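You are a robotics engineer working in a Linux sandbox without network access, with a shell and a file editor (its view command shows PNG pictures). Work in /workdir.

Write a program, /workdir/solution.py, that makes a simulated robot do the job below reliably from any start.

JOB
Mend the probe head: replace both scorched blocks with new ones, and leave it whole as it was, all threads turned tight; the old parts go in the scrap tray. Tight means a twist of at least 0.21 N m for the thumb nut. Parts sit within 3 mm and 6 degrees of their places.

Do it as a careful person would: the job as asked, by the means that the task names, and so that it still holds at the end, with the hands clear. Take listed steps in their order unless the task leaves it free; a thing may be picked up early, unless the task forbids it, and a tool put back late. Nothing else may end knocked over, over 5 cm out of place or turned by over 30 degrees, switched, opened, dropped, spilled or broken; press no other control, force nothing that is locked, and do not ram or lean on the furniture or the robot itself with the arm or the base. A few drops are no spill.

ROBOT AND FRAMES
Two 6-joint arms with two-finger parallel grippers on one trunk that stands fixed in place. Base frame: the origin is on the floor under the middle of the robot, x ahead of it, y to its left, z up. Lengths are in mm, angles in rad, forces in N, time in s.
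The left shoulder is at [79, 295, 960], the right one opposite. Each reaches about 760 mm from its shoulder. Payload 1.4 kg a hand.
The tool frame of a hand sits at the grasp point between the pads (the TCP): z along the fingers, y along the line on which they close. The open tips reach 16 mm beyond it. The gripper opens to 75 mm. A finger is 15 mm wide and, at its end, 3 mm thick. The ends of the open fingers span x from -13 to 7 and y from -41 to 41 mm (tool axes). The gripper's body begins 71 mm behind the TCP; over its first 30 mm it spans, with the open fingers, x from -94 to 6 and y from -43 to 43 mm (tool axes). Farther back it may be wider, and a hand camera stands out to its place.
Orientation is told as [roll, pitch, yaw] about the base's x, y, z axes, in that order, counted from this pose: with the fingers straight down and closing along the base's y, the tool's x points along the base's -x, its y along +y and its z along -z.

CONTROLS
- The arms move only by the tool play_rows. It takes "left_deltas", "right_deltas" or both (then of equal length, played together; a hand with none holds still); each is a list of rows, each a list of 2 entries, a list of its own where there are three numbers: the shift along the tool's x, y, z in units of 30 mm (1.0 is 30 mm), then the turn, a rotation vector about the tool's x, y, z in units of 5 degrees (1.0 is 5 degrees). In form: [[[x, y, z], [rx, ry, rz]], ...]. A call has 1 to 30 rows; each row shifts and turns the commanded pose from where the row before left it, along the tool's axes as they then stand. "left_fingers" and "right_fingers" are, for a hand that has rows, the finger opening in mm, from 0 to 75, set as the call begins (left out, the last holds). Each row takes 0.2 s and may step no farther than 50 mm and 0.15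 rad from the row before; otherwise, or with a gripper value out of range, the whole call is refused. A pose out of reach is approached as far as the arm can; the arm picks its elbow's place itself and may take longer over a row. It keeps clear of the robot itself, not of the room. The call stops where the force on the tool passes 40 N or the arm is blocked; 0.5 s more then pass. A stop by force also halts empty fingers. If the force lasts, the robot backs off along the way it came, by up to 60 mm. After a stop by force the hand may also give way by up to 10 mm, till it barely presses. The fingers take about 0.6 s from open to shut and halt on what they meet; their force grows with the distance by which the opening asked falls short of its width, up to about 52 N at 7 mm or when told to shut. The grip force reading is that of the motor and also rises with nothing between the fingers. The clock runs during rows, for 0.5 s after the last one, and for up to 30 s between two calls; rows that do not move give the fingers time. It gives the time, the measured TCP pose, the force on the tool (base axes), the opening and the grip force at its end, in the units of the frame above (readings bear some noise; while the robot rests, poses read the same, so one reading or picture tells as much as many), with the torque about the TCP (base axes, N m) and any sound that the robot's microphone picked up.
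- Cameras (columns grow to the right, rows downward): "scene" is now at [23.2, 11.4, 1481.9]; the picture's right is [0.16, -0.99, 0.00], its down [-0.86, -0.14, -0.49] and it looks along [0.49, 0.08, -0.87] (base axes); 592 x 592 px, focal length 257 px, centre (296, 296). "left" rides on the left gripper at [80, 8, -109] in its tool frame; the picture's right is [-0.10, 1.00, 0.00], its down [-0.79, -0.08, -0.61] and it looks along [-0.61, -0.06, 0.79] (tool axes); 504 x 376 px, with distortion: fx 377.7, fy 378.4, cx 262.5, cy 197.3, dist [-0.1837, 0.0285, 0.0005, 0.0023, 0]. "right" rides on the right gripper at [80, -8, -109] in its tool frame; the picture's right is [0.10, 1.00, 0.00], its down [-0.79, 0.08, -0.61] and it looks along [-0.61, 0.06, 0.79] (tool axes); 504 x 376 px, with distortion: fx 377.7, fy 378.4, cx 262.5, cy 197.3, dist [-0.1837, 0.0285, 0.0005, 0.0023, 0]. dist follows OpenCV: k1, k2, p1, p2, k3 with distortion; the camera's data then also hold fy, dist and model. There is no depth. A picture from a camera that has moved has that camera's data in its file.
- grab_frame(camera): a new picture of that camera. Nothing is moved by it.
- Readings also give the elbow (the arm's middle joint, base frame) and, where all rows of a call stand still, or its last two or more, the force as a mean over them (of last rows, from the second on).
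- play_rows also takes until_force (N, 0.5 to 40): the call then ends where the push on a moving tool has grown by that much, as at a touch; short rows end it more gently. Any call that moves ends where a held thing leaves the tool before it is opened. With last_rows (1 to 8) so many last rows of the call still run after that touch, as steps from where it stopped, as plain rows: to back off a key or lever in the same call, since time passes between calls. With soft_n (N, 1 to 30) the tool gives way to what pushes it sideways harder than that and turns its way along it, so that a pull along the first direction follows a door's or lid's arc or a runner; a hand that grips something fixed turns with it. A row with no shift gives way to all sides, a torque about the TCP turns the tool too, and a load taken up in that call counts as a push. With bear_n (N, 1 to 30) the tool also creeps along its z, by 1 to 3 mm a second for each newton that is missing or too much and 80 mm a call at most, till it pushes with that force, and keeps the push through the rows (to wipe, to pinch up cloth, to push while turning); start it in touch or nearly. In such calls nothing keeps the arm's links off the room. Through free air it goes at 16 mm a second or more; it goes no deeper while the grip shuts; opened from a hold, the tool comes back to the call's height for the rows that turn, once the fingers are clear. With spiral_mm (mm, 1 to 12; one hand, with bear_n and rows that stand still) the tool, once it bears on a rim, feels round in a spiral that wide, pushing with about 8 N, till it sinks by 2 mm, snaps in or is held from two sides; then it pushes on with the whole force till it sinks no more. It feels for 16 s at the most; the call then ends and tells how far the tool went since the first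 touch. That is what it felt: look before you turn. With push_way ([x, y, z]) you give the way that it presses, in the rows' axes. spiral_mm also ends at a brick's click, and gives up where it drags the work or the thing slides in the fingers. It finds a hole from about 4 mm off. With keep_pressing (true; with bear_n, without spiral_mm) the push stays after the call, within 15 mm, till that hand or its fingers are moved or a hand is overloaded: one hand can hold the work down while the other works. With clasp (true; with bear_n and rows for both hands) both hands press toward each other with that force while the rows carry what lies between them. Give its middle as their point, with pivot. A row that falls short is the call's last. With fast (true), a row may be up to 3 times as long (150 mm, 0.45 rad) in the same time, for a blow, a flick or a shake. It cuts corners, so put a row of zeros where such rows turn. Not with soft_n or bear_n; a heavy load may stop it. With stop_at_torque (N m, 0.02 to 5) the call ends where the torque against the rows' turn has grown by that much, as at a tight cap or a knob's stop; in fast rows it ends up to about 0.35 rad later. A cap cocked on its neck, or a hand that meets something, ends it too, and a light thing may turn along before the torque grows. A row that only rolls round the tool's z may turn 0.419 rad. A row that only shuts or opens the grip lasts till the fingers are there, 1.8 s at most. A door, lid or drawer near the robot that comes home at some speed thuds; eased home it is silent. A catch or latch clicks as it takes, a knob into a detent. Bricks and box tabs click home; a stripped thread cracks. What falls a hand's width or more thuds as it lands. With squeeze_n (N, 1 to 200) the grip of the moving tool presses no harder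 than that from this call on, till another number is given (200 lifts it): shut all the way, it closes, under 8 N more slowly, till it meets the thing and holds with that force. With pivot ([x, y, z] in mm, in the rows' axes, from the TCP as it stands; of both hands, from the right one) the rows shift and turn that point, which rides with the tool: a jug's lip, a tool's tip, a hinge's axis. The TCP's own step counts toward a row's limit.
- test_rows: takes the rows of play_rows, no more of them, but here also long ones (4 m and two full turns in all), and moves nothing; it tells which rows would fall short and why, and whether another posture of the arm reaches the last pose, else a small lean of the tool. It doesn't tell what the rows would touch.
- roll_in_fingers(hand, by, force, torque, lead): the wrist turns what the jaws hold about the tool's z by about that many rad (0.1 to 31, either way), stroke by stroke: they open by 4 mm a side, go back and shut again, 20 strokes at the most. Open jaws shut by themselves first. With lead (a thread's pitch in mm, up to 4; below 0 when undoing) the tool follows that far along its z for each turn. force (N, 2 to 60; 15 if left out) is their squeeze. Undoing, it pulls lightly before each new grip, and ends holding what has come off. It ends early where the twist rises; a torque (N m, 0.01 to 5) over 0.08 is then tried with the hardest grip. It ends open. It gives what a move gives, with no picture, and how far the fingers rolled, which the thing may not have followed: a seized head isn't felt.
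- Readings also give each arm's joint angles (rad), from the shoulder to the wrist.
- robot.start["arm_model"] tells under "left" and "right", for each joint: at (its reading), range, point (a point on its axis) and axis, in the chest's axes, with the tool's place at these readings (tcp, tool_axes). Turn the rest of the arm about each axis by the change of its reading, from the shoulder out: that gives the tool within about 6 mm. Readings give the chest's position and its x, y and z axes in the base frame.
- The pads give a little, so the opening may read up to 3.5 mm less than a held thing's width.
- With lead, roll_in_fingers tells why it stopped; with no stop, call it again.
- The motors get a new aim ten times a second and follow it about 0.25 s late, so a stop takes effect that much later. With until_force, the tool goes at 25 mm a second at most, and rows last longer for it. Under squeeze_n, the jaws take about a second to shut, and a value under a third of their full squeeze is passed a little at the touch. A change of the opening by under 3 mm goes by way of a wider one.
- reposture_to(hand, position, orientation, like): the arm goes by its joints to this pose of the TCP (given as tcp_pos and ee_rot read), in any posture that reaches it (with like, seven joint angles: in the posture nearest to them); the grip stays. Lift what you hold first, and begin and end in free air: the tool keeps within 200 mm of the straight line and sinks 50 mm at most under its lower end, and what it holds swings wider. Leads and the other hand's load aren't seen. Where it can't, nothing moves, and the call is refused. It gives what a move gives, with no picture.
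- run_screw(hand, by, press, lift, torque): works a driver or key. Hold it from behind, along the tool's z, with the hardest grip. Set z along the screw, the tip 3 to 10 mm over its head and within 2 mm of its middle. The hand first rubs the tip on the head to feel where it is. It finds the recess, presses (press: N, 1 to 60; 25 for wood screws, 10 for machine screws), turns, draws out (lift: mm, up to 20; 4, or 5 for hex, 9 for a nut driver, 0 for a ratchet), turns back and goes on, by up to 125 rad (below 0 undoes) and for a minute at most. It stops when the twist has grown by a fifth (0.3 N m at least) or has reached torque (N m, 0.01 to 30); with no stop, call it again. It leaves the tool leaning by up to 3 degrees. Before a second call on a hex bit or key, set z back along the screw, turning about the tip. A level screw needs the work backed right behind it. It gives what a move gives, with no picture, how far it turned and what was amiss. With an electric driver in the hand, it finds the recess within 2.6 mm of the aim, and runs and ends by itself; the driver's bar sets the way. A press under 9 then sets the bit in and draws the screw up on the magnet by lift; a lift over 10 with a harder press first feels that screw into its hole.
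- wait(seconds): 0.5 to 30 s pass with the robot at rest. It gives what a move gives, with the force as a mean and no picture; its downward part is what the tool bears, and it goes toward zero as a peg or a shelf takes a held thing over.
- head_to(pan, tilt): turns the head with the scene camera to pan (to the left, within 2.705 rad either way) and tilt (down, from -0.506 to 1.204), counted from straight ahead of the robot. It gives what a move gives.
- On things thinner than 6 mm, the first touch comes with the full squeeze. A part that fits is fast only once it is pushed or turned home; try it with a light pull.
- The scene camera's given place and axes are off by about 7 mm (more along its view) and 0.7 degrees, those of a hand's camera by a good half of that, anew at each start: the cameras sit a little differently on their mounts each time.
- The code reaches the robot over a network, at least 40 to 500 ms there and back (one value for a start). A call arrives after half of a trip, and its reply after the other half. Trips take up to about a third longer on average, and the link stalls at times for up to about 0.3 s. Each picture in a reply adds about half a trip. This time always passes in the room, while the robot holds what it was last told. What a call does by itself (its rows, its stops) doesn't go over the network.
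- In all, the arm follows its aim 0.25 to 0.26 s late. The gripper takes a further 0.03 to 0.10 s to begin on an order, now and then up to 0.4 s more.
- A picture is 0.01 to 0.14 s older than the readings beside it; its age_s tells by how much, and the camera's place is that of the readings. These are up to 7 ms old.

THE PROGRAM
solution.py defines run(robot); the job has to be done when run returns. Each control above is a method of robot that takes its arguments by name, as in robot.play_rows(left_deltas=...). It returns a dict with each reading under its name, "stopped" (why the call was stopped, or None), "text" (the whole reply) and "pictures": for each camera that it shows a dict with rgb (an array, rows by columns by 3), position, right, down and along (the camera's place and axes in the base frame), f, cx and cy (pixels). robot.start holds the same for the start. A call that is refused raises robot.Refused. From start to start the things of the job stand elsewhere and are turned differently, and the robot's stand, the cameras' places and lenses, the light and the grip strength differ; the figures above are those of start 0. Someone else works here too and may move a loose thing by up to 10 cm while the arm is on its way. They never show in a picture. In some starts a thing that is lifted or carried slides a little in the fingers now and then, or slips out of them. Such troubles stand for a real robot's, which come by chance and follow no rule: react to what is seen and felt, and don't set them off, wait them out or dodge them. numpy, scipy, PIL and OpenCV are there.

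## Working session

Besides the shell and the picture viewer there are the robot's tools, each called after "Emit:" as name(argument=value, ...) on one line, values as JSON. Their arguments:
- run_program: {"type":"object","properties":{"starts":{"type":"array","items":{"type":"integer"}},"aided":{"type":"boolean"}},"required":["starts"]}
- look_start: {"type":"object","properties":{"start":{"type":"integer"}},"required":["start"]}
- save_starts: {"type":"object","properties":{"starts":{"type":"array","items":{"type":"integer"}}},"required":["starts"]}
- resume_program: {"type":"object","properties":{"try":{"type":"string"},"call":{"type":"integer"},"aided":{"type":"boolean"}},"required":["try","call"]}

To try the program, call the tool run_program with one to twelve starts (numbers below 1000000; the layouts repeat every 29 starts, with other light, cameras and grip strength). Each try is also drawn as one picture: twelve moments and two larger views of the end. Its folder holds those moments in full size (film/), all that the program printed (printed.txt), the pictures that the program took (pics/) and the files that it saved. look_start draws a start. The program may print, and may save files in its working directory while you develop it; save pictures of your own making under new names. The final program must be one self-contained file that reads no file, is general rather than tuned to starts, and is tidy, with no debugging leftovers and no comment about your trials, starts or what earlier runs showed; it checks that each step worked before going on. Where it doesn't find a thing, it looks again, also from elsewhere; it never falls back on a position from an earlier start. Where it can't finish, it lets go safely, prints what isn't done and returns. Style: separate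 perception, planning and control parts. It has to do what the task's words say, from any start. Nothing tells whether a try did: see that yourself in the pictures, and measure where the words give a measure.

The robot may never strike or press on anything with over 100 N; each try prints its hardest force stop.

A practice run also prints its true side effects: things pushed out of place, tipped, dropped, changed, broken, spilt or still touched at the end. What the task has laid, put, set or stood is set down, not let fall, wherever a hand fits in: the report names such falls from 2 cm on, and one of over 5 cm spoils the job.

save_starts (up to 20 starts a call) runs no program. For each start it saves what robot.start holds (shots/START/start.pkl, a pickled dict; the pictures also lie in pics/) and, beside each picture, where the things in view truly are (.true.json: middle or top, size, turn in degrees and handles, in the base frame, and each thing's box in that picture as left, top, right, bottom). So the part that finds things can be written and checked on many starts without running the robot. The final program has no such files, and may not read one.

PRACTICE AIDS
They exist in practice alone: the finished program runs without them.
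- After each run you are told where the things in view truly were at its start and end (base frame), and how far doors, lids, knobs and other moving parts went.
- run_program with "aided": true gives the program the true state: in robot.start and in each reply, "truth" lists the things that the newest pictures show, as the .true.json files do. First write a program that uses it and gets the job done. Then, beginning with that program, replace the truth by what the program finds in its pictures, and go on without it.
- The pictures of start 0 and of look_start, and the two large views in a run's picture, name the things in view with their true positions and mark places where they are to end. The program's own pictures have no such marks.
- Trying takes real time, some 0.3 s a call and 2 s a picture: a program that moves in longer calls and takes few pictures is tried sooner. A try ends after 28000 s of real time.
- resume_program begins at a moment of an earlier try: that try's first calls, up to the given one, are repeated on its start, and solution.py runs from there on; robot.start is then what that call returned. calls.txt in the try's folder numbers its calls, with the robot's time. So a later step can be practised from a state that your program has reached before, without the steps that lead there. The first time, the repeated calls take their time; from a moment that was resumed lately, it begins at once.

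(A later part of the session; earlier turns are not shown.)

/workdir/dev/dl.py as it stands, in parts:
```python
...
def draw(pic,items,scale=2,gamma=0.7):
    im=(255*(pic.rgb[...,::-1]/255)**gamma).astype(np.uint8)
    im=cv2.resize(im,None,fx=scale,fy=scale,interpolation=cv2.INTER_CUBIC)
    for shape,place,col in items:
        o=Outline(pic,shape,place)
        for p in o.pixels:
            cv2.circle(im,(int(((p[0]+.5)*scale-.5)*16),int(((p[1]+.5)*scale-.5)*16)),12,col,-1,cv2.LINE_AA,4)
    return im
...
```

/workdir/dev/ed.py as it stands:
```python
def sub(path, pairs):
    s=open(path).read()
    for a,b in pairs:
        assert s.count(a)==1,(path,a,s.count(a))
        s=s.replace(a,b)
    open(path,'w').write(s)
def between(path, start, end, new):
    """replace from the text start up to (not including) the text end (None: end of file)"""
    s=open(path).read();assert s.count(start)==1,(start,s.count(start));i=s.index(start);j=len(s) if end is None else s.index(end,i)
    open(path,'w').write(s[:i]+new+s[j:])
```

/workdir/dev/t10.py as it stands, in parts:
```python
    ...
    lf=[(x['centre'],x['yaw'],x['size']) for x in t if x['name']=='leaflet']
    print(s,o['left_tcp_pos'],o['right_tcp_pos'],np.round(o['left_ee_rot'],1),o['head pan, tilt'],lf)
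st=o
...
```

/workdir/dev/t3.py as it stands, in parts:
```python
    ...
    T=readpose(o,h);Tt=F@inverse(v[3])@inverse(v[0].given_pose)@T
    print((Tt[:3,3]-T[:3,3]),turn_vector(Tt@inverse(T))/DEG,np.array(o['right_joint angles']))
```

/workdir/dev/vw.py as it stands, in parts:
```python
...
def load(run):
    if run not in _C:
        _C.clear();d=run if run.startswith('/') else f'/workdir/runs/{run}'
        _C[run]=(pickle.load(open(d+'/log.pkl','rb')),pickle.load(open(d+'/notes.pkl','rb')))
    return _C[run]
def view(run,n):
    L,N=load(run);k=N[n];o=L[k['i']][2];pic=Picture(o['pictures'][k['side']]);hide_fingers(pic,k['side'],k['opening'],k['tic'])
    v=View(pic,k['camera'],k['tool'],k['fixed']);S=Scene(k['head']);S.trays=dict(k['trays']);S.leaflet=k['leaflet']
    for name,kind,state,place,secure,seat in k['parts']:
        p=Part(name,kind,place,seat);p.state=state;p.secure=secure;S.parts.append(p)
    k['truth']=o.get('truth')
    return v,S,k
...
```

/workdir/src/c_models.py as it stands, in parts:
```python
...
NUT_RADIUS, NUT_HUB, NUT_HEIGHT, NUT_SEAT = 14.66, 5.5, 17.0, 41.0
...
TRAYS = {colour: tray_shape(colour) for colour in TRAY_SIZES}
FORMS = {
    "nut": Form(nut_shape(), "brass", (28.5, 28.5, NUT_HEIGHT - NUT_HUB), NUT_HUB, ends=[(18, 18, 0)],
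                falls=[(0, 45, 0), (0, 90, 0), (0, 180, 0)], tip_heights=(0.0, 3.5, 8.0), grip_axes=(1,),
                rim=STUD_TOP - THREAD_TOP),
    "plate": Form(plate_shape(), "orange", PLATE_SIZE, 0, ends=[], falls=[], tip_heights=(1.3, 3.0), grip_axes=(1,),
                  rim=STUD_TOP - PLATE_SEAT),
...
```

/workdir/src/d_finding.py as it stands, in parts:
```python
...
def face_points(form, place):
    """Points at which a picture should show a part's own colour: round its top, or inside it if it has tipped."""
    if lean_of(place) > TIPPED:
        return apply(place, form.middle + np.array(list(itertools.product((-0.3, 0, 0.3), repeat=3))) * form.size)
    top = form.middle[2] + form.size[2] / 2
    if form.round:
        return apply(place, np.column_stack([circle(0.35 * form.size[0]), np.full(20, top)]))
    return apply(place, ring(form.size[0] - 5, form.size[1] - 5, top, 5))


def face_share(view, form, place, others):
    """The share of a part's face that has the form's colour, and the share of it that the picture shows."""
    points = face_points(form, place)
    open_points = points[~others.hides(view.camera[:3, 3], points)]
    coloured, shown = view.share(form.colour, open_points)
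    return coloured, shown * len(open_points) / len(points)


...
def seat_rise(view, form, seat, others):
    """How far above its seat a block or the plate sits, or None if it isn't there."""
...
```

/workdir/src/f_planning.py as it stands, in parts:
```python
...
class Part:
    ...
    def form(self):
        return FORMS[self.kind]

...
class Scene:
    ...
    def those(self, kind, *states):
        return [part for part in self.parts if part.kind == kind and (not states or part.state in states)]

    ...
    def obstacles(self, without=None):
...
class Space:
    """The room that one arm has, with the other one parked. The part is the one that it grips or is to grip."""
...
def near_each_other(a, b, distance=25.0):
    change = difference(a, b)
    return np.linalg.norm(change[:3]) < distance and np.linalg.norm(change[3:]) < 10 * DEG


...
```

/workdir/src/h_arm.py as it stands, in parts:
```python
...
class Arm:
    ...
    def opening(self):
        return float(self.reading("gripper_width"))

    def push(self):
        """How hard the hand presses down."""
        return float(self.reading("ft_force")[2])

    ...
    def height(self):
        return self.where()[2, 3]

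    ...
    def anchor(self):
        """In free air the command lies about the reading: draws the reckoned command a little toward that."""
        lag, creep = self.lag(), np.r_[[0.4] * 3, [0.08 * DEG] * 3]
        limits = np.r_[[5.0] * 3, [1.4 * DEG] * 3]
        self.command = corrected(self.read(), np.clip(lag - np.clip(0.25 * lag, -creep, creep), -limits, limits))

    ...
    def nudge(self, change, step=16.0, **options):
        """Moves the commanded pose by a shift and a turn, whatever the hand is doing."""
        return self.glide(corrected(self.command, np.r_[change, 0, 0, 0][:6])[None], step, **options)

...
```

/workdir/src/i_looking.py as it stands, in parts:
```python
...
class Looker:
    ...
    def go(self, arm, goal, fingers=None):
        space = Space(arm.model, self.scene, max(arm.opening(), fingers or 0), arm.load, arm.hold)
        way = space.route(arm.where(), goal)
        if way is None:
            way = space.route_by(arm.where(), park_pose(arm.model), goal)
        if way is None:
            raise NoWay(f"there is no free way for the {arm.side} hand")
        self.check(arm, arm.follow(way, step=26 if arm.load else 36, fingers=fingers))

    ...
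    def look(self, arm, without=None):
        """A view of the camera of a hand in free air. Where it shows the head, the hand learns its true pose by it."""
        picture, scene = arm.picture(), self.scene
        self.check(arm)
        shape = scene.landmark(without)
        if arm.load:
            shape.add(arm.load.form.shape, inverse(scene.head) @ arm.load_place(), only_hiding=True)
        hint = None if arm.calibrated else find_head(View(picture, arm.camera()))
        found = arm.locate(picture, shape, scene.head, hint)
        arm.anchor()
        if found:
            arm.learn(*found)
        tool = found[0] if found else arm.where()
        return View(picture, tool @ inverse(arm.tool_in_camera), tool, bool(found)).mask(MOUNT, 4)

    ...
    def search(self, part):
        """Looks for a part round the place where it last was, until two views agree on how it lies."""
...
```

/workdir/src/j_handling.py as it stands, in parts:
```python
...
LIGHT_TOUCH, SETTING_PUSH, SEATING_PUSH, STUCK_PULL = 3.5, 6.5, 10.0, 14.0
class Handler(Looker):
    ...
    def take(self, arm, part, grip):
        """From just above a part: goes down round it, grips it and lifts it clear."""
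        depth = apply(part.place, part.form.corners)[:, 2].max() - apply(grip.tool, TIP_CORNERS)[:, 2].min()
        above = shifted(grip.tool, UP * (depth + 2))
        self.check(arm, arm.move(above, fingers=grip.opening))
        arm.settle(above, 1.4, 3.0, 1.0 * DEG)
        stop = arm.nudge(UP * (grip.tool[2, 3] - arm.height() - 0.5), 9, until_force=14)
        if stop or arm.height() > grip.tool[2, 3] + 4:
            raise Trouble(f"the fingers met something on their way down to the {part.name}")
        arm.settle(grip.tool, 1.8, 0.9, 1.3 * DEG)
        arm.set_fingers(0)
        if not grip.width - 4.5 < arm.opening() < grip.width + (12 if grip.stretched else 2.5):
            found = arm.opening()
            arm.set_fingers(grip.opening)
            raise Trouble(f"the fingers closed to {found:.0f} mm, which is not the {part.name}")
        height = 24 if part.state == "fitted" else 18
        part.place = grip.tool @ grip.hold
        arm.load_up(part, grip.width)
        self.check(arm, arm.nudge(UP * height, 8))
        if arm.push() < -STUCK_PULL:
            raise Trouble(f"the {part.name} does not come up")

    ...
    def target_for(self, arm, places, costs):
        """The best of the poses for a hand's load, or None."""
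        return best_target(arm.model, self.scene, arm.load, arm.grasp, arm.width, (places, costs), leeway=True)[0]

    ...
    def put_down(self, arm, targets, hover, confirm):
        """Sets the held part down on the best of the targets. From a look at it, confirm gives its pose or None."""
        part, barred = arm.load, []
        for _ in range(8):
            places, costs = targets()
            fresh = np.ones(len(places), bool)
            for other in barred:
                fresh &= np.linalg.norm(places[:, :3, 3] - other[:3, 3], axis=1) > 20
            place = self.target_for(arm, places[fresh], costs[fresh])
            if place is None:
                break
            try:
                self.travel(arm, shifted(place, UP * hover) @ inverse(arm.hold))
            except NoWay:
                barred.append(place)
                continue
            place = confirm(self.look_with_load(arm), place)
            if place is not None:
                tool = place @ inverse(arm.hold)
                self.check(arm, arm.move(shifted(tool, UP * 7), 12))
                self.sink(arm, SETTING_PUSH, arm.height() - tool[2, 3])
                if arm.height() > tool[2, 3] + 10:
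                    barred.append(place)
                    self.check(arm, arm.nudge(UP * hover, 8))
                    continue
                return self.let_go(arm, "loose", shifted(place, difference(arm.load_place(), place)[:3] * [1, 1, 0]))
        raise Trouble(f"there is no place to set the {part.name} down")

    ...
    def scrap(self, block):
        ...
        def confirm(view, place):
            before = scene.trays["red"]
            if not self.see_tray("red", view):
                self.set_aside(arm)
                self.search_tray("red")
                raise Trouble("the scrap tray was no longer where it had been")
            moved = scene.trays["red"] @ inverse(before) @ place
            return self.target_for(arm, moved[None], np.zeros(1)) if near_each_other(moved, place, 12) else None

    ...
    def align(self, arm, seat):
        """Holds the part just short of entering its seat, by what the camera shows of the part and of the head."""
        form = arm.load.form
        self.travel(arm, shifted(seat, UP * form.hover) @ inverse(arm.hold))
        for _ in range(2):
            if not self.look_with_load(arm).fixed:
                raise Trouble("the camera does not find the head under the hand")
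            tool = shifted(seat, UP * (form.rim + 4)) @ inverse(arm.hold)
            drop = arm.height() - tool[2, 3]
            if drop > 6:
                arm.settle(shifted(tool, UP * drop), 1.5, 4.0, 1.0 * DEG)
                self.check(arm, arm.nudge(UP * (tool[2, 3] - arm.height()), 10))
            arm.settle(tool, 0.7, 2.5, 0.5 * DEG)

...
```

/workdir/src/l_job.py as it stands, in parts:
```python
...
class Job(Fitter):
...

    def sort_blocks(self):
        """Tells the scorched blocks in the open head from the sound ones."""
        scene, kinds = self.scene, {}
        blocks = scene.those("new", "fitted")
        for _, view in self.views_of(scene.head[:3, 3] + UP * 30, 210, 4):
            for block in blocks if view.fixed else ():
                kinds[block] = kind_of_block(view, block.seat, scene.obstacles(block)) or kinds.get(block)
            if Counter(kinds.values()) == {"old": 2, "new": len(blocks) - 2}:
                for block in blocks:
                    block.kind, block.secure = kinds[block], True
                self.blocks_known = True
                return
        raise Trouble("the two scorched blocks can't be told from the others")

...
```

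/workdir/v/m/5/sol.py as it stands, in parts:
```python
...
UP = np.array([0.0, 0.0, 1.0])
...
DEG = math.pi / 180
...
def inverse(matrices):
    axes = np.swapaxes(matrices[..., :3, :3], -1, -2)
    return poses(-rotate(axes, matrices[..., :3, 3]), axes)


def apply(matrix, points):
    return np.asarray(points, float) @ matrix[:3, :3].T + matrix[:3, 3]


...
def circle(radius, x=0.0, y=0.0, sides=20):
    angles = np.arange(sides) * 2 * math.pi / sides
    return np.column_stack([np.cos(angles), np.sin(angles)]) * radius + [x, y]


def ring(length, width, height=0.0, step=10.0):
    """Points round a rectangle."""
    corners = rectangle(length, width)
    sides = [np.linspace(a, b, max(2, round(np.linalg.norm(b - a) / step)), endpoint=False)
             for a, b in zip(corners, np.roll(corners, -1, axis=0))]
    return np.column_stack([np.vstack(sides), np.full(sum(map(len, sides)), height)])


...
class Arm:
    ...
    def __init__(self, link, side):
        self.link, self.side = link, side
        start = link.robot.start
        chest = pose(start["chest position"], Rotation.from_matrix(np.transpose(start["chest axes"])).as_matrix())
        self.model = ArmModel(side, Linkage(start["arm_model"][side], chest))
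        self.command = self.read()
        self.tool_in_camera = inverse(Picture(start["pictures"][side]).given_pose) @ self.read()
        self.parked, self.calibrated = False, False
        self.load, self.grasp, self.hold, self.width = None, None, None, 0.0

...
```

```bash
cd /workdir/dev; ./tc 022_start120 159 196; echo; ./tc 022_start120 296 322; echo; ./tc 022_start124 294 312
```

```text
STEP scrap the block from socket 1 from call 164 t 339.1
[165] r travel<pick f=36 tcp [-54.3 -0.5 71.2] lag [-0.8 1.5 1.3] F [-3 -2 0] w 35.8 
[167] LOOK r make_sure_of<pick<fetch<scrap fixed=True [1.6 -1.4 -0.7] [-0.09 0.08 -0.33] tilt 1
[168] r move<take f=36 tcp [-54.4 -1.1 64.6] lag [-0.3 1.9 0.9] F [1 1 0] w 35.8 
[169] r settle<take tcp [-56.1 0.2 65.4] lag [-0.3 1.1 0] F [-1 -2 0] w 35.8 
[170] r take<pick tcp [-54.6 -0.3 37.3] lag [-1 2.1 -1.1] F [-1 -2 1] w 35.8 
[171] r set_fingers<take f=0 tcp [-54.6 -0.2 37.2] lag [-1.1 2 -1] F [-1 0 2] w 23.0 
[172] r take<pick tcp [-55.7 -0.5 56.9] lag [-0.1 1.7 3.2] F [0 1 -1] w 23.0 load [-58.2 -0.6 27.7] 
[174] r travel<put_down tcp [-246.9 6.5 69.8] lag [0.4 1 -0.6] F [0 0 1] w 23.0 load [-244.4 6.8 40.6] 
[176] LOOK r look_with_load<put_down<scrap fixed=True [1.8 -1.1 -0.9] [-0.21 -0.06 0.02] tilt 0
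 hold ([-4.8, -0.2, -3.3], [0.2, 0.2, -0.3]) 
 tray red [0.5 -2.3] 0.6
[177] r move<put_down tcp [-250.6 5.4 37.1] lag [0.4 0.2 -0.2] F [0 0 0] w 23.0 load [-243.2 6 11.2] 
[178] r sink<put_down tcp [-250.5 5.5 33] lag [0.3 0.1 -0.2] F [-1 -3 3] w 23.0 load [-243.2 6.1 7.1] 
[179] r sink<put_down tcp [-250.8 5.4 32.7] lag [0.6 0 -1.9] F [2 2 6] w 23.0 load [-243.5 6 6.8] 
[180] r sink<put_down tcp [-250.5 5.5 32.3] lag [0.3 0.1 -2.8] F [0 -2 5] w 23.0 load [-243.2 6.1 6.4] 
[181] r sink<put_down tcp [-250.5 5.5 32] lag [0.3 0.1 -3.8] F [0 -2 7] w 23.0 load [-243.2 6.1 6.1] 
[182] r let_go<put_down tcp [-251.1 5.5 32.4] lag [0.7 -0.3 -2.4] F [2 2 6] w 23.0 
[183] r set_fingers<let_go f=32 tcp [-251.5 5.1 30.4] lag [1.3 -0.3 -0.4] F [0 0 1] w 32.0 
[184] r let_go<put_down tcp [-251.2 5.1 55.2] lag [1 0.3 4.7] F [0 1 -2] w 32.0 
[186] LOOK r make_sure_of<scrap fixed=True [-0.3 0.2 -0.5] [0.02 0.11 0.02] tilt 0
 tray red [0.3 -0.6] -0.1
 see block from socket 1 True [0.2 0.8 0] -0.2 dz -1.1
STEP scrap the block from socket 3 from call 186 t 371.0
[187] r travel<pick f=36 tcp [17.2 2.2 72.5] lag [-0.9 -2.1 -0.1] F [2 0 0] w 35.8 
[189] LOOK r make_sure_of<pick<fetch<scrap fixed=True [-0.1 0.5 0.1] [-0.22 0.46 0.02] tilt 1
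[190] r move<take f=36 tcp [17.4 -1.3 62.3] lag [1.4 0.5 3.2] F [3 3 -1] w 35.8 
[191] r settle<take tcp [18.1 -0.3 63.9] lag [1.1 0.6 3.8] F [0 0 -1] w 35.8 
[192] r take<pick tcp [18.9 -0.1 40.7] lag [0.4 0.7 -0.8] F [0 -1 0] w 35.8 
TROUBLE the fingers met something on their way down to the block from socket 3
[193] r come_clear tcp [19.4 0.5 61.8] lag [-0.4 0.9 3.8] F [1 0 -1] w 35.8 
STEP scrap the block from socket 3 from call 193 t 382.1
[194] r travel<pick f=36 tcp [18.7 -0.3 68.1] lag [-0.3 0.7 4.4] F [2 0 -1] w 35.8 
[196] LOOK r make_sure_of<pick<fetch<scrap fixed=True [-0.4 1.3 -0.5] [-0.1 0.12 0.2] tilt 0
[197] r move<take f=36 tcp [17.9 0.3 65.6] lag [-0.1 -0.3 -0.1] F [0 1 1] w 35.8 
[198] r take<pick tcp [18.7 -1.3 36.7] lag [0.5 0.9 -0.7] F [-1 0 1] w 35.8 
[199] r set_fingers<take f=0 tcp [18.5 -0.4 36.9] lag [0 0.2 -0.9] F [0 0 3] w 23.0 
[200] r take<pick tcp [18.3 -0.6 56.1] lag [0.3 0.5 3.8] F [0 -1 -2] w 23.0 load [18.7 -0.7 27.2] 

[293] r let_go<put_down tcp [-146.3 -54 60.1] lag [-0.4 -0.9 2.3] F [0 1 -1] w 37.8 
[294] r travel<pick f=36 tcp [-151.5 -49.3 66.7] lag [0.1 -0.8 -2.2] F [0 2 0] w 35.8 
[296] LOOK r make_sure_of<pick<fetch<fit fixed=True [-1 0.7 -0.7] [-0.04 0.05 0.51] tilt 0
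 see spare block 2 True [0.1 -0.3 0] 0.3 dz -0.3
[297] r move<take f=36 tcp [-150.1 -51 58.7] lag [0.5 1.2 -1.2] F [-3 -2 1] w 35.8 
[298] r take<pick tcp [-149.2 -51.4 27.4] lag [0.4 1.4 -0.4] F [-2 -2 0] w 35.8 
[299] r settle<take tcp [-150.1 -48.9 28.2] lag [-0.7 0.4 -0.5] F [-1 -2 0] w 35.8 
[300] r set_fingers<take f=0 tcp [-150.8 -48.4 28.3] lag [-0.6 -0.4 -0.6] F [-2 -2 1] w 23.0 
[301] r take<pick tcp [-150.9 -49 41.9] lag [-0.2 0.3 3.7] F [0 1 -2] w 23.0 load [-150.6 -49 13.6] 
[302] r travel<align tcp [-3.5 -27.1 90.9] lag [0 0 0] F [4 2 0] w 0.0 load [-3.7 -26.8 62.6] stopped in row 20 (right hand): the held
TROUBLE the spare block 2 slipped out of the fingers
STEP find the spare block 2 from call 302 t 548.7
[303] r travel<views_of f=75 tcp [4.1 -28.8 142.3] lag [1.3 -2.6 0.8] F [-2 -3 0] w 74.9 
[305] LOOK r views_of<views_round<search fixed=True [0.6 0.1 0.1] [0.21 0.05 -0.29] tilt 12
 tray red [-0.9 1.3] -0.2
 seat rise None
 sighting spare block 2 ([-34.1, -67.7, 11.8], 90)
[306] r travel<views_of f=75 tcp [-32.5 -88.2 72.4] lag [-0.1 0.6 0] F [0 -1 0] w 74.9 
[308] LOOK r views_of<search fixed=True [-1.2 1 -0.3] [-0.11 -0.01 0.18] tilt 0
 seat rise None
 sighting spare block 2 ([-34.9, -65.5, 14.8], 90)
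STEP stand the spare block 2 on the bench from call 308 t 560.7
[309] r travel<pick f=36 tcp [-35.4 -99.7 55.1] lag [1.2 0.1 -0.6] F [1 2 -2] w 35.8 
[311] LOOK r make_sure_of<pick<move_aside fixed=True [1.1 0.9 -1.6] [-0.16 0.24 0.03] tilt 46
 see spare block 2 True [-3.3 -3.5 0] 1.4 dz -0.6
[312] r move<take f=36 tcp [-34.7 -93.5 48.9] lag [0.6 -0.2 -1.2] F [1 0 0] w 35.8 
[313] r take<pick tcp [-34.7 -94.1 19.6] lag [1.2 -0.3 -0.9] F [0 1 1] w 35.8 

STEP fit the spare block 2 from call 291 t 537.9
[292] l park<travel tcp [-387.5 -37.4 269.9] lag [-3 -1 0] F [2 0 1] w 31.8 
[293] r travel<pick f=42 tcp [258.8 -79.1 46.8] lag [1.1 1.6 19.9] F [-4 -2 1] w 41.6 
[295] LOOK r make_sure_of<pick<fetch<fit fixed=False [0.5 0.4 0.5] [0 0 0] tilt 41
 tray green [8.4 -1.4] 0.0
 see spare block 2 True [-11.6 5.6 5.7] -155.4 dz -6.0
TROUBLE no hand can take the spare block 2 to its place
[296] r come_clear tcp [258.9 -79.9 56.8] lag [1.2 1.9 9.6] F [0 0 -1] w 41.6 
STEP stand the spare block 2 on the bench from call 296 t 555.2
[297] r travel<pick f=42 tcp [261.1 -78.3 55.9] lag [0 2.5 4.6] F [-4 -2 0] w 41.6 
[299] LOOK r make_sure_of<pick<move_aside fixed=False [0.1 0 0.1] [0 0 0] tilt 36
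 tray green [-2.3 -1.5] -0.8
 see spare block 2 True [12.4 -7.2 -5.7] -4.9 dz 1.4
[300] r move<take f=42 tcp [269.4 -74.3 57.7] lag [0.4 0.2 3.8] F [-4 -1 1] w 41.6 
[301] r settle<take tcp [270.6 -75.4 59.9] lag [0.2 1.8 4.3] F [-5 -2 0] w 41.6 
[302] r settle<take tcp [270 -74.7 60] lag [0.2 2.1 4.2] F [-6 -1 0] w 41.6 
[303] r take<pick tcp [268.8 -75 31.6] lag [1.6 1.6 4.7] F [-2 -1 1] w 41.6 
[304] r settle<take tcp [269 -75 31.9] lag [1.5 1.8 5] F [0 0 0] w 41.6 
[305] r set_fingers<take f=0 tcp [269.4 -74.4 32.4] lag [0.8 1.6 4.5] F [1 0 0] w 28.8 
```

```bash
cd /workdir/dev; ./tc 022_start124 239 258; cat > a_tmp.py <<'E'
from vw import *
L,N=load('022_start124')
for i in (292,293,294,296,297):
    n,k,o=L[i];print(i,n,o['text'][:330].replace('\n',' | '));print('   ',o['right_tcp_pos'],o['right_joint angles'],o['right_elbow'],o['clock'])
v,S,k=view('022_start124',295)
cv2.imwrite('../v/a.png',draw(v.picture,[(p.form.shape,inverse(v.camera)@p.place,(0,255,0)) for p in S.those('new','loose')]+[(TRAYS['green'],inverse(v.camera)@S.trays['green'],(0,0,255))],1.6))
E
python a_tmp.py; cat ../src/e_kinematics.py
```

```text
STEP fit the spare block 1 from call 237 t 457.9
[238] r travel<pick f=42 tcp [240.4 -42.8 70.1] lag [-0.1 0.2 -0.5] F [-5 -2 0] w 42.0 
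[240] LOOK r make_sure_of<pick<fetch<fit fixed=True [0.1 1.8 -1.6] [-0.05 0.2 0.09] tilt 41
 tray green [-4.9 0.2] 0.3
 see spare block 1 True [-1.3 -0.4 0] -1.5 dz -1.8
[241] r move<take f=42 tcp [238.5 -34.2 61.5] lag [0.1 -0.6 -0.7] F [-5 -1 0] w 42.0 
[242] r take<pick tcp [238.6 -35.1 32.1] lag [0.7 -0.1 -1.4] F [-2 0 2] w 42.0 
[243] r set_fingers<take f=0 tcp [238.6 -34.7 31.3] lag [0.5 -0.4 -0.6] F [-5 -1 1] w 28.8 
[244] r take<pick tcp [238.1 -34.3 45.2] lag [0.5 -0.9 3.4] F [3 0 -2] w 28.8 load [237.9 -26.6 17.9] 
[245] r travel<put_down tcp [-160.9 39.2 47.3] lag [1.3 1.5 -2] F [0 0 1] w 28.8 load [-164.8 45.9 20] 
[247] LOOK r look_with_load<put_down<set_aside<fetch fixed=True [2 -0.5 0.1] [0.04 0.08 0.09] tilt 41
 hold ([-5.2, -0.1, 1.4], [0.2, -12.6, -0.3]) SLID
[248] r move<put_down tcp [-160.6 39.4 38.6] lag [1 2.4 -4.4] F [-1 -2 1] w 28.8 load [-165.2 47.3 12.1] 
[249] r sink<put_down tcp [-162 39.9 30.4] lag [1.7 1 -4.8] F [1 0 2] w 28.8 load [-166.6 47.8 4] 
[250] r sink<put_down tcp [-161.5 40.4 30.2] lag [1 1 -6.5] F [2 2 3] w 28.8 load [-166.1 48.5 3.8] 
[251] r sink<put_down tcp [-161.3 40.3 29.2] lag [0.9 1.2 -7.5] F [-1 -2 4] w 28.8 load [-165.9 48.3 2.7] 
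[252] r sink<put_down tcp [-161.3 39.8 28.8] lag [1.3 1.5 -8.4] F [-1 -2 5] w 28.8 load [-165.9 47.7 2.3] 
[253] r sink<put_down tcp [-161.6 40.4 28.6] lag [1.1 0.9 -9.6] F [-1 0 8] w 28.8 load [-166.2 48.4 2.2] 
[254] r let_go<put_down tcp [-161.7 40 28.7] lag [1.4 1.1 -7.6] F [-2 -2 4] w 28.8 
[255] r set_fingers<let_go f=38 tcp [-161.8 40.9 30.3] lag [0.9 0.4 -9.2] F [0 0 0] w 37.6 
292 play_rows clock: 544.1 | left_tcp_pos: [196.2, 319.2, 988.1] | left_ee_rot: [0.016, -0.061, 0.263] | left_ft_force: [1.5, -0.5, 1.0] | left_torque: [0.0, -0.05, -0.02] | left_gripper_width: 31.8 | left_grasp_force: 0.1 | left_joint angles: [-0.15, -0.401, 0.0, 2.103, 1.382, 1.593, 0.113] | left_elbow: [-21.8, 288.0, 1203.0] | right_tcp_pos: [187.1, -371.0,
    [187.1, -371.0, 942.7] [-0.517, -0.272, 0.0, 2.215, 1.246, 1.491, -0.281] [16.0, -275.1, 1214.1] 544.1
293 play_rows clock: 548.7 | left_tcp_pos: [196.0, 319.3, 988.0] | left_ee_rot: [0.016, -0.059, 0.264] | left_ft_force: [0.1, 0.2, 1.5] | left_torque: [-0.01, -0.01, -0.05] | left_gripper_width: 31.8 | left_grasp_force: 0.1 | left_joint angles: [-0.15, -0.403, 0.0, 2.103, 1.382, 1.593, 0.113] | left_elbow: [-21.8, 288.0, 1203.0] | right_tcp_pos: [623.9, -167.4
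    [623.9, -167.4, 762.2] [0.297, 1.051, 0.0, 1.218, 0.281, 1.95, 0.611] [298.0, -227.1, 1090.8] 548.7
294 wait clock: 550.0 | left_tcp_pos: [196.0, 319.3, 988.0] | left_ee_rot: [0.016, -0.059, 0.264] | left_ft_force: [1.3, 0.1, 1.1] | left_mean force: [0.86, -0.18, 0.54] | left_torque: [0.01, 0.03, -0.01] | left_gripper_width: 31.8 | left_grasp_force: 0.1 | left_joint angles: [-0.15, -0.403, 0.0, 2.103, 1.382, 1.593, 0.113] | left_elbow: [-21.8, 288.0, 12
    [624.4, -167.0, 762.7] [0.297, 1.051, 0.0, 1.216, 0.283, 1.95, 0.609] [298.0, -227.1, 1090.8] 550.0
296 play_rows clock: 555.2 | left_tcp_pos: [195.9, 319.2, 987.9] | left_ee_rot: [0.016, -0.059, 0.264] | left_ft_force: [0.1, -0.9, -0.1] | left_torque: [0.01, -0.02, -0.04] | left_gripper_width: 31.8 | left_grasp_force: 0.0 | left_joint angles: [-0.15, -0.403, 0.0, 2.105, 1.382, 1.593, 0.113] | left_elbow: [-23.1, 288.1, 1203.0] | right_tcp_pos: [623.6, -168.
    [623.6, -168.0, 778.1] [0.297, 1.019, 0.0, 1.208, 0.325, 1.95, 0.609] [294.0, -229.1, 1097.9] 555.2
297 play_rows clock: 557.2 | left_tcp_pos: [195.9, 319.3, 987.9] | left_ee_rot: [0.016, -0.059, 0.264] | left_ft_force: [-0.4, -0.7, 0.8] | left_torque: [0.02, -0.02, -0.04] | left_gripper_width: 31.8 | left_grasp_force: 0.0 | left_joint angles: [-0.15, -0.403, 0.0, 2.105, 1.382, 1.593, 0.113] | left_elbow: [-23.1, 288.1, 1203.0] | right_tcp_pos: [626.3, -168.
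    [626.3, -168.5, 777.0] [0.279, 1.08, 0.0, 1.061, 0.466, 1.883, 0.531] [302.8, -229.8, 1084.0] 557.2
# =============================================================================
# Planning, part 1: the arms' kinematics, and how their readings differ from the truth
# =============================================================================


def angle_about(axis, start, end):
    flat = (start * end).sum(-1) - (start * axis).sum(-1) * (end * axis).sum(-1)
    return np.arctan2((np.cross(start, end) * axis).sum(-1), flat)


def hand_pose(position, yaw, tilt=0.0):
    """Fingers down and pointing along the yaw by the tilt; they close level, across the yaw."""
    return poses(position, spins(UP, yaw) @ spins([0, -1, 0], tilt) @ FINGERS_DOWN)


class Linkage:
    """One arm's chain: a swivel, three parallel joints, and a wrist of two crossing ones."""

    def __init__(self, model, chest):
        self.used = [i for i, axis in enumerate(model["axis"]) if np.linalg.norm(axis) > 0.5]
        self.home = np.array(model["at"])[self.used]
        self.limits = np.array(model["range"])[self.used]
        self.points = apply(chest, np.array(model["point"])[self.used])
        self.axes = unit(np.array(model["axis"])[self.used] @ chest[:3, :3].T)
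        self.tool = chest @ pose(model["tcp"], Rotation.from_matrix(np.transpose(model["tool_axes"])).as_matrix())
        self.wrist = self.points[5] + self.axes[5] * (self.axes[5] @ (self.points[4] - self.points[5]))
        self.shoulder = self.points[0]

    def chain(self, joints):
        """The tool's pose, and a point on each joint's axis with that axis, for rows of joint angles."""
        joints = np.asarray(joints)
        axes, shift = np.eye(3), np.zeros(3)
        points, ways = [], []
        for i in range(6):
            step = spins(self.axes[i], joints[..., i] - self.home[i])
            shift = shift + rotate(axes, self.points[i] - step @ self.points[i])
            axes = axes @ step
            points.append(axes @ self.points[i] + shift)
            ways.append(axes @ self.axes[i])
        tool = np.tile(np.eye(4), joints.shape[:-1] + (1, 1))
        tool[..., :3, :3], tool[..., :3, 3] = axes @ self.tool[:3, :3], axes @ self.tool[:3, 3] + shift
        return tool, np.stack(points, -2), np.stack(ways, -2)

    def solve(self, tools):
        """Joint angles for rows of tool poses, and how far each lies inside the joints' ranges (rad)."""
        swivel, normal = self.axes[0], self.axes[1]
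        change = tools[..., :3, :3] @ self.tool[:3, :3].T
        wrist = tools[..., :3, 3] + change @ (self.wrist - self.tool[:3, 3]) - self.shoulder
        first = angle_about(swivel, self.wrist - self.shoulder, wrist)
        change, wrist = spins(swivel, -first) @ change, rotate(spins(swivel, -first), wrist) + self.shoulder
        last_axis = change @ self.axes[5]
        sense = np.sign(np.cross(normal, self.axes[5]) @ self.axes[4])
        pitch = angle_about(normal, self.axes[4], sense * np.cross(normal, last_axis))
        change = spins(normal, -pitch) @ change
        fifth = angle_about(self.axes[4], self.axes[5], change @ self.axes[5])
        sixth = angle_about(self.axes[5], self.axes[4], spins(self.axes[4], -fifth) @ change @ self.axes[4])
        span = wrist - spins(normal, pitch) @ (self.wrist - self.points[3]) - self.points[1]
        upper, fore = self.points[2] - self.points[1], self.points[3] - self.points[2]
        bend = ((span ** 2).sum(-1) - upper @ upper - fore @ fore) / (2 * np.linalg.norm(upper) * np.linalg.norm(fore))
        rest = angle_about(normal, upper, fore)
        third = np.sign(rest) * np.arccos(np.clip(bend, -1, 1)) - rest
        second = angle_about(normal, upper + spins(normal, third) @ fore, span)
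        joints = self.home + np.stack([first, second, third, pitch - second - third, fifth, sixth], -1)
        middle = self.limits.mean(axis=1)
        joints = middle + wrap(joints - middle)
        room = np.minimum(joints - self.limits[:, 0], self.limits[:, 1] - joints)
        room[..., 2] = np.minimum(room[..., 2], 0.4 * np.arccos(np.clip(bend, -1, 1)) - np.maximum(bend - 1, 0) * 5)
        return joints, room.min(axis=-1)


class ArmModel:
    """An arm's linkage, and what pictures have taught about how the tool's true pose differs from its readings."""

    SCATTER = np.r_[[0.9] * 3, [0.2 * DEG] * 3]

    def __init__(self, side, linkage):
        self.side, self.linkage = side, linkage
        size = self.features(linkage.home).shape[-1]
        self.information, self.evidence, self.weights = np.eye(size), np.zeros(size), np.zeros(size)
        self.local_error, self.local_place = np.zeros(6), linkage.tool
        self.mount_margin = 7.0

    def features(self, joints):
        """The error (shift, turn) at the tool for each cause: joint offsets, sag, the tool's and the arm's mount."""
        tool, points, ways = self.linkage.chain(joints)
        place, axes = tool[..., None, :3, 3], np.swapaxes(tool[..., :3, :3], -1, -2)
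        joint = np.concatenate([np.cross(ways, place - points), ways], -1)
        world, none = np.broadcast_to(np.eye(3), axes.shape), np.zeros(axes.shape)
        causes = [joint * np.array([1, 1, 1.5, 2.5, 2.5, 3])[:, None] * DEG, joint * joint[..., 2:3] / 400 * DEG,
                  np.concatenate([axes, none], -1), np.concatenate([none, axes], -1) * 0.3 * DEG,
                  np.concatenate([world, none], -1) * 8,
                  np.concatenate([np.cross(world, place - [400, 0, 780]), world], -1) * DEG]
        return np.swapaxes(np.concatenate(causes, -2), -1, -2)

    def error(self, joints, read):
        """The learnt error, with what the last picture showed beyond it while the hand stays near."""
        far = (np.linalg.norm(read[..., :3, 3] - self.local_place[:3, 3], axis=-1) / 120
               + np.linalg.norm(read[..., :3, :3] - self.local_place[:3, :3], axis=(-1, -2)))
        return self.features(joints) @ self.weights + np.exp(-far ** 2)[..., None] * self.local_error

    def doubt(self, joints):
        """A square root of the error's covariance."""
        features = self.features(joints)
        return np.linalg.cholesky(features @ np.linalg.solve(self.information, features.T) + np.diag(self.SCATTER ** 2))

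    def learn(self, joints, read, error, information):
        features = self.features(joints)
        trust = np.linalg.solve(np.eye(6) + information @ np.diag(self.SCATTER ** 2), information)
        self.information += features.T @ trust @ features
        self.evidence += features.T @ trust @ error
        self.weights = np.linalg.solve(self.information, self.evidence)
        self.local_error, self.local_place = error - features @ self.weights, read

    def true_pose(self, joints):
        read = self.linkage.chain(joints)[0]
        return corrected(read, self.error(joints, read))

    def aim(self, targets, rounds=3):
        """For true poses: the poses to command, their joint angles, and the room left in the joints."""
        read = np.array(targets)
        for _ in range(rounds):
            read = corrected(targets, -self.error(self.linkage.solve(read)[0], read))
        return (read, *self.linkage.solve(read))


def straight(start, end, step=20.0, angle=0.1):
    """Poses on the straight way to the end, without the start."""
    change = difference(end, start)
    count = max(1, math.ceil(max(np.linalg.norm(change[:3]) / step, np.linalg.norm(change[3:]) / angle)))
    return corrected(np.tile(start, (count, 1, 1)), np.outer(np.arange(1, count + 1) / count, change))


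def paced(linkage, way, step, angle):
    """Rows along a way of poses: no quicker than the given steps or than suits the joints, and slowing at the end."""
    changes = np.array([difference(end, start) for start, end in zip(way, way[1:])])
    efforts = np.max([np.linalg.norm(changes[:, :3], axis=1) / step, np.linalg.norm(changes[:, 3:], axis=1) / angle,
                      np.abs(np.diff(linkage.solve(way)[0][:, :4], axis=0)).max(axis=1) / 0.11], axis=0) + 1e-6
    marks, speeds = np.r_[0, np.cumsum(efforts)], np.zeros(0)
    while speeds.sum() < marks[-1]:
        rows = np.arange(1, len(speeds) + 2)
        speeds = np.minimum(1, np.minimum(0.6 * rows, 0.34 * rows[::-1]))
    reached = np.cumsum(speeds) / speeds.sum() * marks[-1]
    index = np.clip(np.searchsorted(marks, reached) - 1, 0, len(efforts) - 1)
    return corrected(way[index], changes[index] * ((reached - marks[index]) / efforts[index])[:, None])
```

View /workdir/v/a.png

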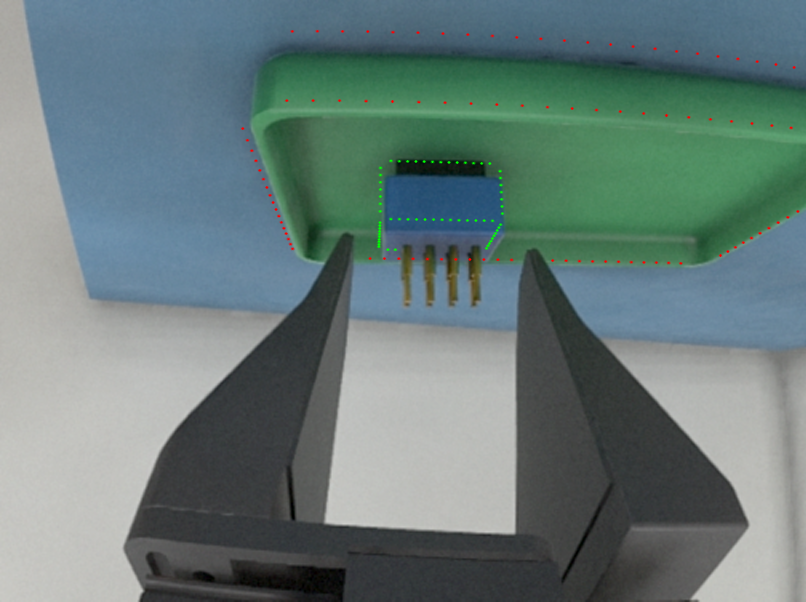

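```bash
cd /workdir/dev; ./tv 022_start124 258 262; cat > a_tmp.py <<'E'
import re,glob,numpy as np
for f in sorted(glob.glob('/workdir/runs/022_start*/trace.txt')):
    for l in open(f):
        m=re.search(r'lag \[([^]]*)\] \[([^]]*)\]',l)
        if m:
            lag=np.array(m.group(1).split(),float);a=np.array(m.group(2).split(),float)
            if ('travel' in l or 'park' in l or 'draw_in' in l) and (np.abs(lag).max()>7.5 or np.abs(a).max()>3): print(f[-13:-10],re.sub(' +',' ',l[:170].strip()))
E
python a_tmp.py
```

```text
[255] r set_fingers<let_go f=38 tcp [-161.8 40.9 30.3] lag [0.9 0.4 -9.2] [-4.8 1.3 -0.1] F [0 0 0] Tz -0.03 w 37.6 
[256] r let_go<put_down tcp [-160.3 35.4 52.5] lag [3.6 5.6 -1.3] [-4 0.8 0] F [1 2 -1] Tz -0.01 w 37.6 
[258] r park<travel tcp [94.4 -533.1 224.9] lag [4.8 16.7 45.2] [-4.7 1.5 -0.1] F [1 -1 -1] Tz -0.02 w 37.6 
[259] l travel<pick f=36 tcp [-168.9 46.9 65.8] lag [2 -0.6 -1.2] [0 -0.1 -0.4] F [0 2 2] Tz 0.01 w 35.8 
[261] LOOK l make_sure_of<pick<fetch<fit fixed=True [0.1 0.4 0.5] [-0.18 0.09 0.12] tilt 0
124 [258] t=500 r park<travel<pick<fetch n=32 tcp [ 94.4 -533.1 224.9] lag [ 4.8 16.7 45.2] [-4.7 1.5 -0.1] F [ 1. -1. -1.] Tz -0.02 w 37.6
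124 [293] t=549 r travel<pick<fetch<fit n=19 f=42 tcp [258.8 -79.1 46.8] lag [ 1.1 1.6 19.9] [-4.2 1.3 -0.5] F [-4. -2. 1.] Tz 0.01 w 41.6
124 [341] t=630 r park<travel<pick<fetch n=18 tcp [ 88.7 -524.4 256.3] lag [ 2.4 7.4 13.7] [-0.8 1. -0.3] F [ 1. -0. -0.] Tz 0.02 w 37.8
```

```bash
cd /workdir/dev; ./tv 022_start124 240 259 | cut -c1-140; cat > a_tmp.py <<'E'
from vw import *
L,N=load('022_start124')
for i in (244,245,248,249):
    n,k,o=L[i];t=o['text'];print(i,n,len(k['right_deltas']),o['right_joint angles'],o['clock'],t[t.find('head pan'):][:600])
print(L[0][2]['arm_model']['right']['range'])
E
python a_tmp.py
```

```text
[238] r travel<pick f=42 tcp [240.4 -42.8 70.1] lag [-0.1 0.2 -0.5] [0.1 -0.1 0.3] F [-5 -2 0] Tz -0.03 w 42.0 
[240] LOOK r make_sure_of<pick<fetch<fit fixed=True [0.1 1.8 -1.6] [-0.05 0.2 0.09] tilt 41
 tray green [-4.9 0.2] 0.3
 see spare block 1 True [-1.3 -0.4 0] -1.5 dz -1.8
[241] r move<take f=42 tcp [238.5 -34.2 61.5] lag [0.1 -0.6 -0.7] [0.1 0.1 -0.5] F [-5 -1 0] Tz 0.04 w 42.0 
[242] r take<pick tcp [238.6 -35.1 32.1] lag [0.7 -0.1 -1.4] [0.2 0 -0.4] F [-2 0 2] Tz 0.06 w 42.0 
[243] r set_fingers<take f=0 tcp [238.6 -34.7 31.3] lag [0.5 -0.4 -0.6] [0.1 -0.1 -0.2] F [-5 -1 1] Tz 0.04 w 28.8 
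[244] r take<pick tcp [238.1 -34.3 45.2] lag [0.5 -0.9 3.4] [0.1 -0.2 -0.3] F [3 0 -2] Tz 0.02 w 28.8 load [237.9 -26.6 17.9] 
[245] r travel<put_down tcp [-160.9 39.2 47.3] lag [1.3 1.5 -2] [0.2 -0.1 -0.2] F [0 0 1] Tz 0.02 w 28.8 load [-164.8 45.9 20] 
[247] LOOK r look_with_load<put_down<set_aside<fetch fixed=True [2 -0.5 0.1] [0.04 0.08 0.09] tilt 41
 hold (array([-5.2, -0.1, 1.4]), array([0.2, -12.6, -0.3])) SLID
[248] r move<put_down tcp [-160.6 39.4 38.6] lag [1 2.4 -4.4] [-4.6 1.3 -0.1] F [-1 -2 1] Tz -0.02 w 28.8 load [-165.2 47.3 12.1] 
[249] r sink<put_down tcp [-162 39.9 30.4] lag [1.7 1 -4.8] [-4.6 1.3 -0.2] F [1 0 2] Tz -0.02 w 28.8 load [-166.6 47.8 4] 
[250] r sink<put_down tcp [-161.5 40.4 30.2] lag [1 1 -6.5] [-5 1.6 -0.1] F [2 2 3] Tz 0.02 w 28.8 load [-166.1 48.5 3.8] 
[251] r sink<put_down tcp [-161.3 40.3 29.2] lag [0.9 1.2 -7.5] [-4.8 1.4 -0.1] F [-1 -2 4] Tz -0.02 w 28.8 load [-165.9 48.3 2.7] 
[252] r sink<put_down tcp [-161.3 39.8 28.8] lag [1.3 1.5 -8.4] [-4.6 1.3 -0.1] F [-1 -2 5] Tz 0.03 w 28.8 load [-165.9 47.7 2.3] 
[253] r sink<put_down tcp [-161.6 40.4 28.6] lag [1.1 0.9 -9.6] [-4.8 1.4 -0.1] F [-1 0 8] Tz -0.04 w 28.8 load [-166.2 48.4 2.2] 
[254] r let_go<put_down tcp [-161.7 40 28.7] lag [1.4 1.1 -7.6] [-4.6 1.3 0] F [-2 -2 4] Tz -0.02 w 28.8 
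[255] r set_fingers<let_go f=38 tcp [-161.8 40.9 30.3] lag [0.9 0.4 -9.2] [-4.8 1.3 -0.1] F [0 0 0] Tz -0.03 w 37.6 
[256] r let_go<put_down tcp [-160.3 35.4 52.5] lag [3.6 5.6 -1.3] [-4 0.8 0] F [1 2 -1] Tz -0.01 w 37.6 
244 play_rows 4 [0.227, 1.185, 0.0, 0.951, 0.394, 1.196, -0.457] 472.0 head pan, tilt: [0.0, 1.002]
245 play_rows 20 [0.918, 1.206, 0.0, 0.901, 0.372, 1.309, -0.305] 476.9 head pan, tilt: [0.0, 1.002]
248 play_rows 8 [0.934, 1.48, 0.0, 0.321, 0.806, 1.36, -0.316] 481.0 head pan, tilt: [0.0, 1.002]
249 play_rows 3 [0.935, 1.494, 0.0, 0.323, 0.789, 1.36, -0.316] 482.3 head pan, tilt: [0.0, 1.002]
[[-2.58309, 3.01942], [-1.53589, 2.05949], [0.0, 0.0], [0.03491, 3.05433], [-1.53589, 1.53589], [0.03491, 3.10669], [-2.05949, 2.05949]]
```

```bash
cd /workdir/dev; cat > a_tmp.py <<'E'
from vw import *
L,N=load('022_start124')
n,k,o=L[248];print([l for l in o['text'].split('\n') if not l.startswith(('left_','right_','chest'))]);print(np.array(k['right_deltas']).reshape(-1,6))
E
python a_tmp.py
cat > p1.py <<'E'
from ed import *
sub('../src/d_finding.py',[
('''    """Points at which a picture should show a part's own colour: round its top, or inside it if it has tipped."""''',
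 '''    """Points inside a part's body at which a picture should show its own colour, clear of any pins or holes."""'''),
('''    top = form.middle[2] + form.size[2] / 2
    if form.round:
        return apply(place, np.column_stack([circle(0.35 * form.size[0]), np.full(20, top)]))
    return apply(place, ring(form.size[0] - 5, form.size[1] - 5, top, 5))
''','''    if form.round:
        return apply(place, np.column_stack([circle(0.35 * form.size[0]), np.full(20, NUT_HEIGHT)]))
    return apply(place, ring(form.size[0] - 5, form.size[1] - 5, form.middle[2], 5))
'''),
])
sub('../src/h_arm.py',[
('''        """In free air the command lies about the reading: draws the reckoned command a little toward that."""
        lag, creep = self.lag(), np.r_[[0.4] * 3, [0.08 * DEG] * 3]
        limits = np.r_[[5.0] * 3, [1.4 * DEG] * 3]
''','''        """In free air the command lies about the reading: draws the reckoned command toward that, fully if far off."""
        creep, limits = np.r_[[0.4] * 3, [0.08 * DEG] * 3], np.r_[[5.0] * 3, [1.4 * DEG] * 3]
        lag = self.lag() * (np.abs(self.lag()) < 1.7 * limits)
''')])
sub('../src/i_looking.py',[
('''        space = Space(arm.model, self.scene, max(arm.opening(), fingers or 0), arm.load, arm.hold)
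''','''        arm.anchor()
        space = Space(arm.model, self.scene, max(arm.opening(), fingers or 0), arm.load, arm.hold)
''')])
sub('../src/j_handling.py',[
('''        stop = arm.nudge(UP * (grip.tool[2, 3] - arm.height() - 0.5), 9, until_force=14)
        if stop or''','''        for _ in range(2):
            stop = arm.nudge(UP * (grip.tool[2, 3] - arm.height() - 0.5), 9, until_force=14)
            if stop or arm.height() < grip.tool[2, 3] + 4 or arm.push() > LIGHT_TOUCH:
                break
        if stop or'''),
('''            if place is not None:
                tool = place @ inverse(arm.hold)
''','''            if place is not None and self.target_for(arm, place[None], np.zeros(1)) is not None:
                tool = place @ inverse(arm.hold)
'''),
('''            return self.target_for(arm, moved[None], np.zeros(1)) if near_each_other(moved, place, 12) else None''',
 '''            return moved if near_each_other(moved, place, 12) else None'''),
])
E
python p1.py
cat > a_tmp.py <<'E'
from vw import *
for run in sorted(glob.glob('/workdir/runs/022_start*'))+sorted(glob.glob('/workdir/runs/019_start*')):
    L,N=load(run);s=run[-12:]
    for n,k in N.items():
        if 'sort_blocks' in k['caller']:
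            v,S,k=view(run,n);B=S.those('new','fitted')
            s+=f' | {n} '+' '.join('%.2f/%.2f(%.1f)'%(face_share(v,FORMS['new'],b.seat,S.obstacles(b))[0],*face_share(v,FORMS['old'],b.seat,S.obstacles(b))) for b in B)
            s+=' rise '+str([(lambda r:r and round(r,1))(seat_rise(v,b.form,b.seat,S.obstacles(b))) for b in B]).replace('np.float64','')
    print(s)
E
python a_tmp.py
```

```text
['clock: 481.0', "right joints allow a turn about the tool's z of: [0.0, -0.175]", 'head pan, tilt: [0.0, 1.002]']
[[ 0.02  0.01  0.03 -0.    0.24  0.01]
 [ 0.03  0.01  0.05 -0.    0.41  0.01]
 [ 0.02  0.01  0.04 -0.    0.3   0.01]
 [ 0.02  0.01  0.03 -0.    0.22  0.01]
 [ 0.02  0.01  0.03 -0.    0.22  0.01]
 [ 0.02  0.01  0.03 -0.    0.22  0.01]
 [ 0.03  0.01  0.06 -0.    0.49  0.01]
 [ 0.03  0.01  0.06 -0.    0.43  0.01]]
022_start118 | 166 0.00/1.00(0.9) 0.89/0.00(1.0) 0.00/1.00(1.0) 0.78/0.06(1.0) rise [None, None, None, (0.6)]
022_start120 | 164 0.00/0.94(1.0) 0.72/0.00(1.0) 0.00/1.00(1.0) 1.00/0.00(0.7) rise [None, None, None, (2.3)]
022_start121 | 158 0.00/1.00(0.9) 0.89/0.00(1.0) 0.00/1.00(1.0) 0.78/0.11(1.0) rise [None, (1.5), None, (1.6)]
022_start124 | 187 0.00/0.93(0.8) 0.83/0.00(1.0) 0.00/1.00(1.0) 0.83/0.06(1.0) rise [None, (0.9), None, (-0.2)]
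022_start126 | 178 0.00/1.00(0.9) 0.89/0.00(1.0) 0.00/0.89(1.0) 0.89/0.11(1.0) rise [None, (4.0), None, (1.6)]
022_start130 | 165 0.00/0.89(1.0) 0.83/0.00(1.0) 0.00/0.89(1.0) 0.67/0.13(0.8) rise [None, (-0.5), None, None]
022_start132 | 156 0.00/0.94(1.0) 0.94/0.00(1.0) 0.00/1.00(1.0) 1.00/0.00(0.7) rise [None, None, None, (2.0)]
022_start133 | 168 0.00/0.94(0.9) 0.89/0.00(1.0) 0.00/0.94(1.0) 0.89/0.06(1.0) rise [None, (3.1), None, (0.4)]
022_start135 | 168 0.00/0.94(1.0) 0.94/0.00(1.0) 0.00/0.89(1.0) 0.72/0.11(1.0) rise [None, (0.3), None, None]
022_start138 | 161 0.00/1.00(0.7) 0.89/0.06(1.0) 0.00/0.94(1.0) 0.78/0.11(1.0) rise [None, (3.3), None, (0.7)]
022_start139 | 154 0.00/1.00(0.8) 0.83/0.06(1.0) 0.00/0.94(1.0) 0.83/0.06(1.0) rise [None, (0.0), None, (1.1)]
022_start142 | 164 0.00/0.89(1.0) 0.67/0.06(1.0) 0.00/1.00(1.0) 0.80/0.07(0.8) rise [None, (0.4), None, None]
/019_start29 | 165 0.00/0.94(1.0) 0.78/0.11(1.0) 0.00/0.94(1.0) 0.87/0.00(0.8) rise [None, (1.1), None, None]
/019_start30 | 159 0.00/0.94(1.0) 0.89/0.00(1.0) 0.00/0.94(1.0) 1.00/0.00(0.7) rise [None, None, None, (5.5)]
/019_start33 | 164 0.00/0.94(1.0) 0.94/0.00(1.0) 0.00/1.00(1.0) 1.00/0.00(0.7) rise [None, None, None, (2.1)]
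/019_start37
/019_start39 | 171 0.00/1.00(0.9) 0.89/0.06(1.0) 0.00/1.00(1.0) 0.89/0.06(1.0) rise [None, (3.5), None, (0.4)]
/019_start41 | 163 0.00/1.00(0.8) 0.89/0.06(1.0) 0.00/1.00(1.0) 0.83/0.00(1.0) rise [None, None, None, (0.4)]
/019_start43 | 158 0.00/0.94(1.0) 0.89/0.00(1.0) 0.00/0.94(1.0) 0.81/0.06(0.9) rise [None, (-0.3), None, None]
/019_start46 | 156 0.00/1.00(0.8) 0.89/0.00(1.0) 0.00/0.94(1.0) 0.89/0.11(1.0) rise [None, (3.0), None, (0.5)]
/019_start48 | 164 0.00/1.00(0.7) 0.94/0.06(1.0) 0.00/1.00(1.0) 0.89/0.00(1.0) rise [None, (1.2), None, (0.0)]
/019_start50 | 162 0.00/1.00(0.6) 0.94/0.00(1.0) 0.00/1.00(1.0) 0.89/0.06(1.0) rise [None, (1.3), None, (0.7)]
/019_start51 | 160 0.00/1.00(1.0) 0.94/0.00(1.0) 0.00/0.94(1.0) 0.89/0.11(1.0) rise [None, (2.5), None, (1.3)]
/019_start81 | 161 0.00/0.94(1.0) 0.78/0.00(1.0) 0.00/1.00(1.0) 0.78/0.00(1.0) rise [None, (0.7), None, None]
```

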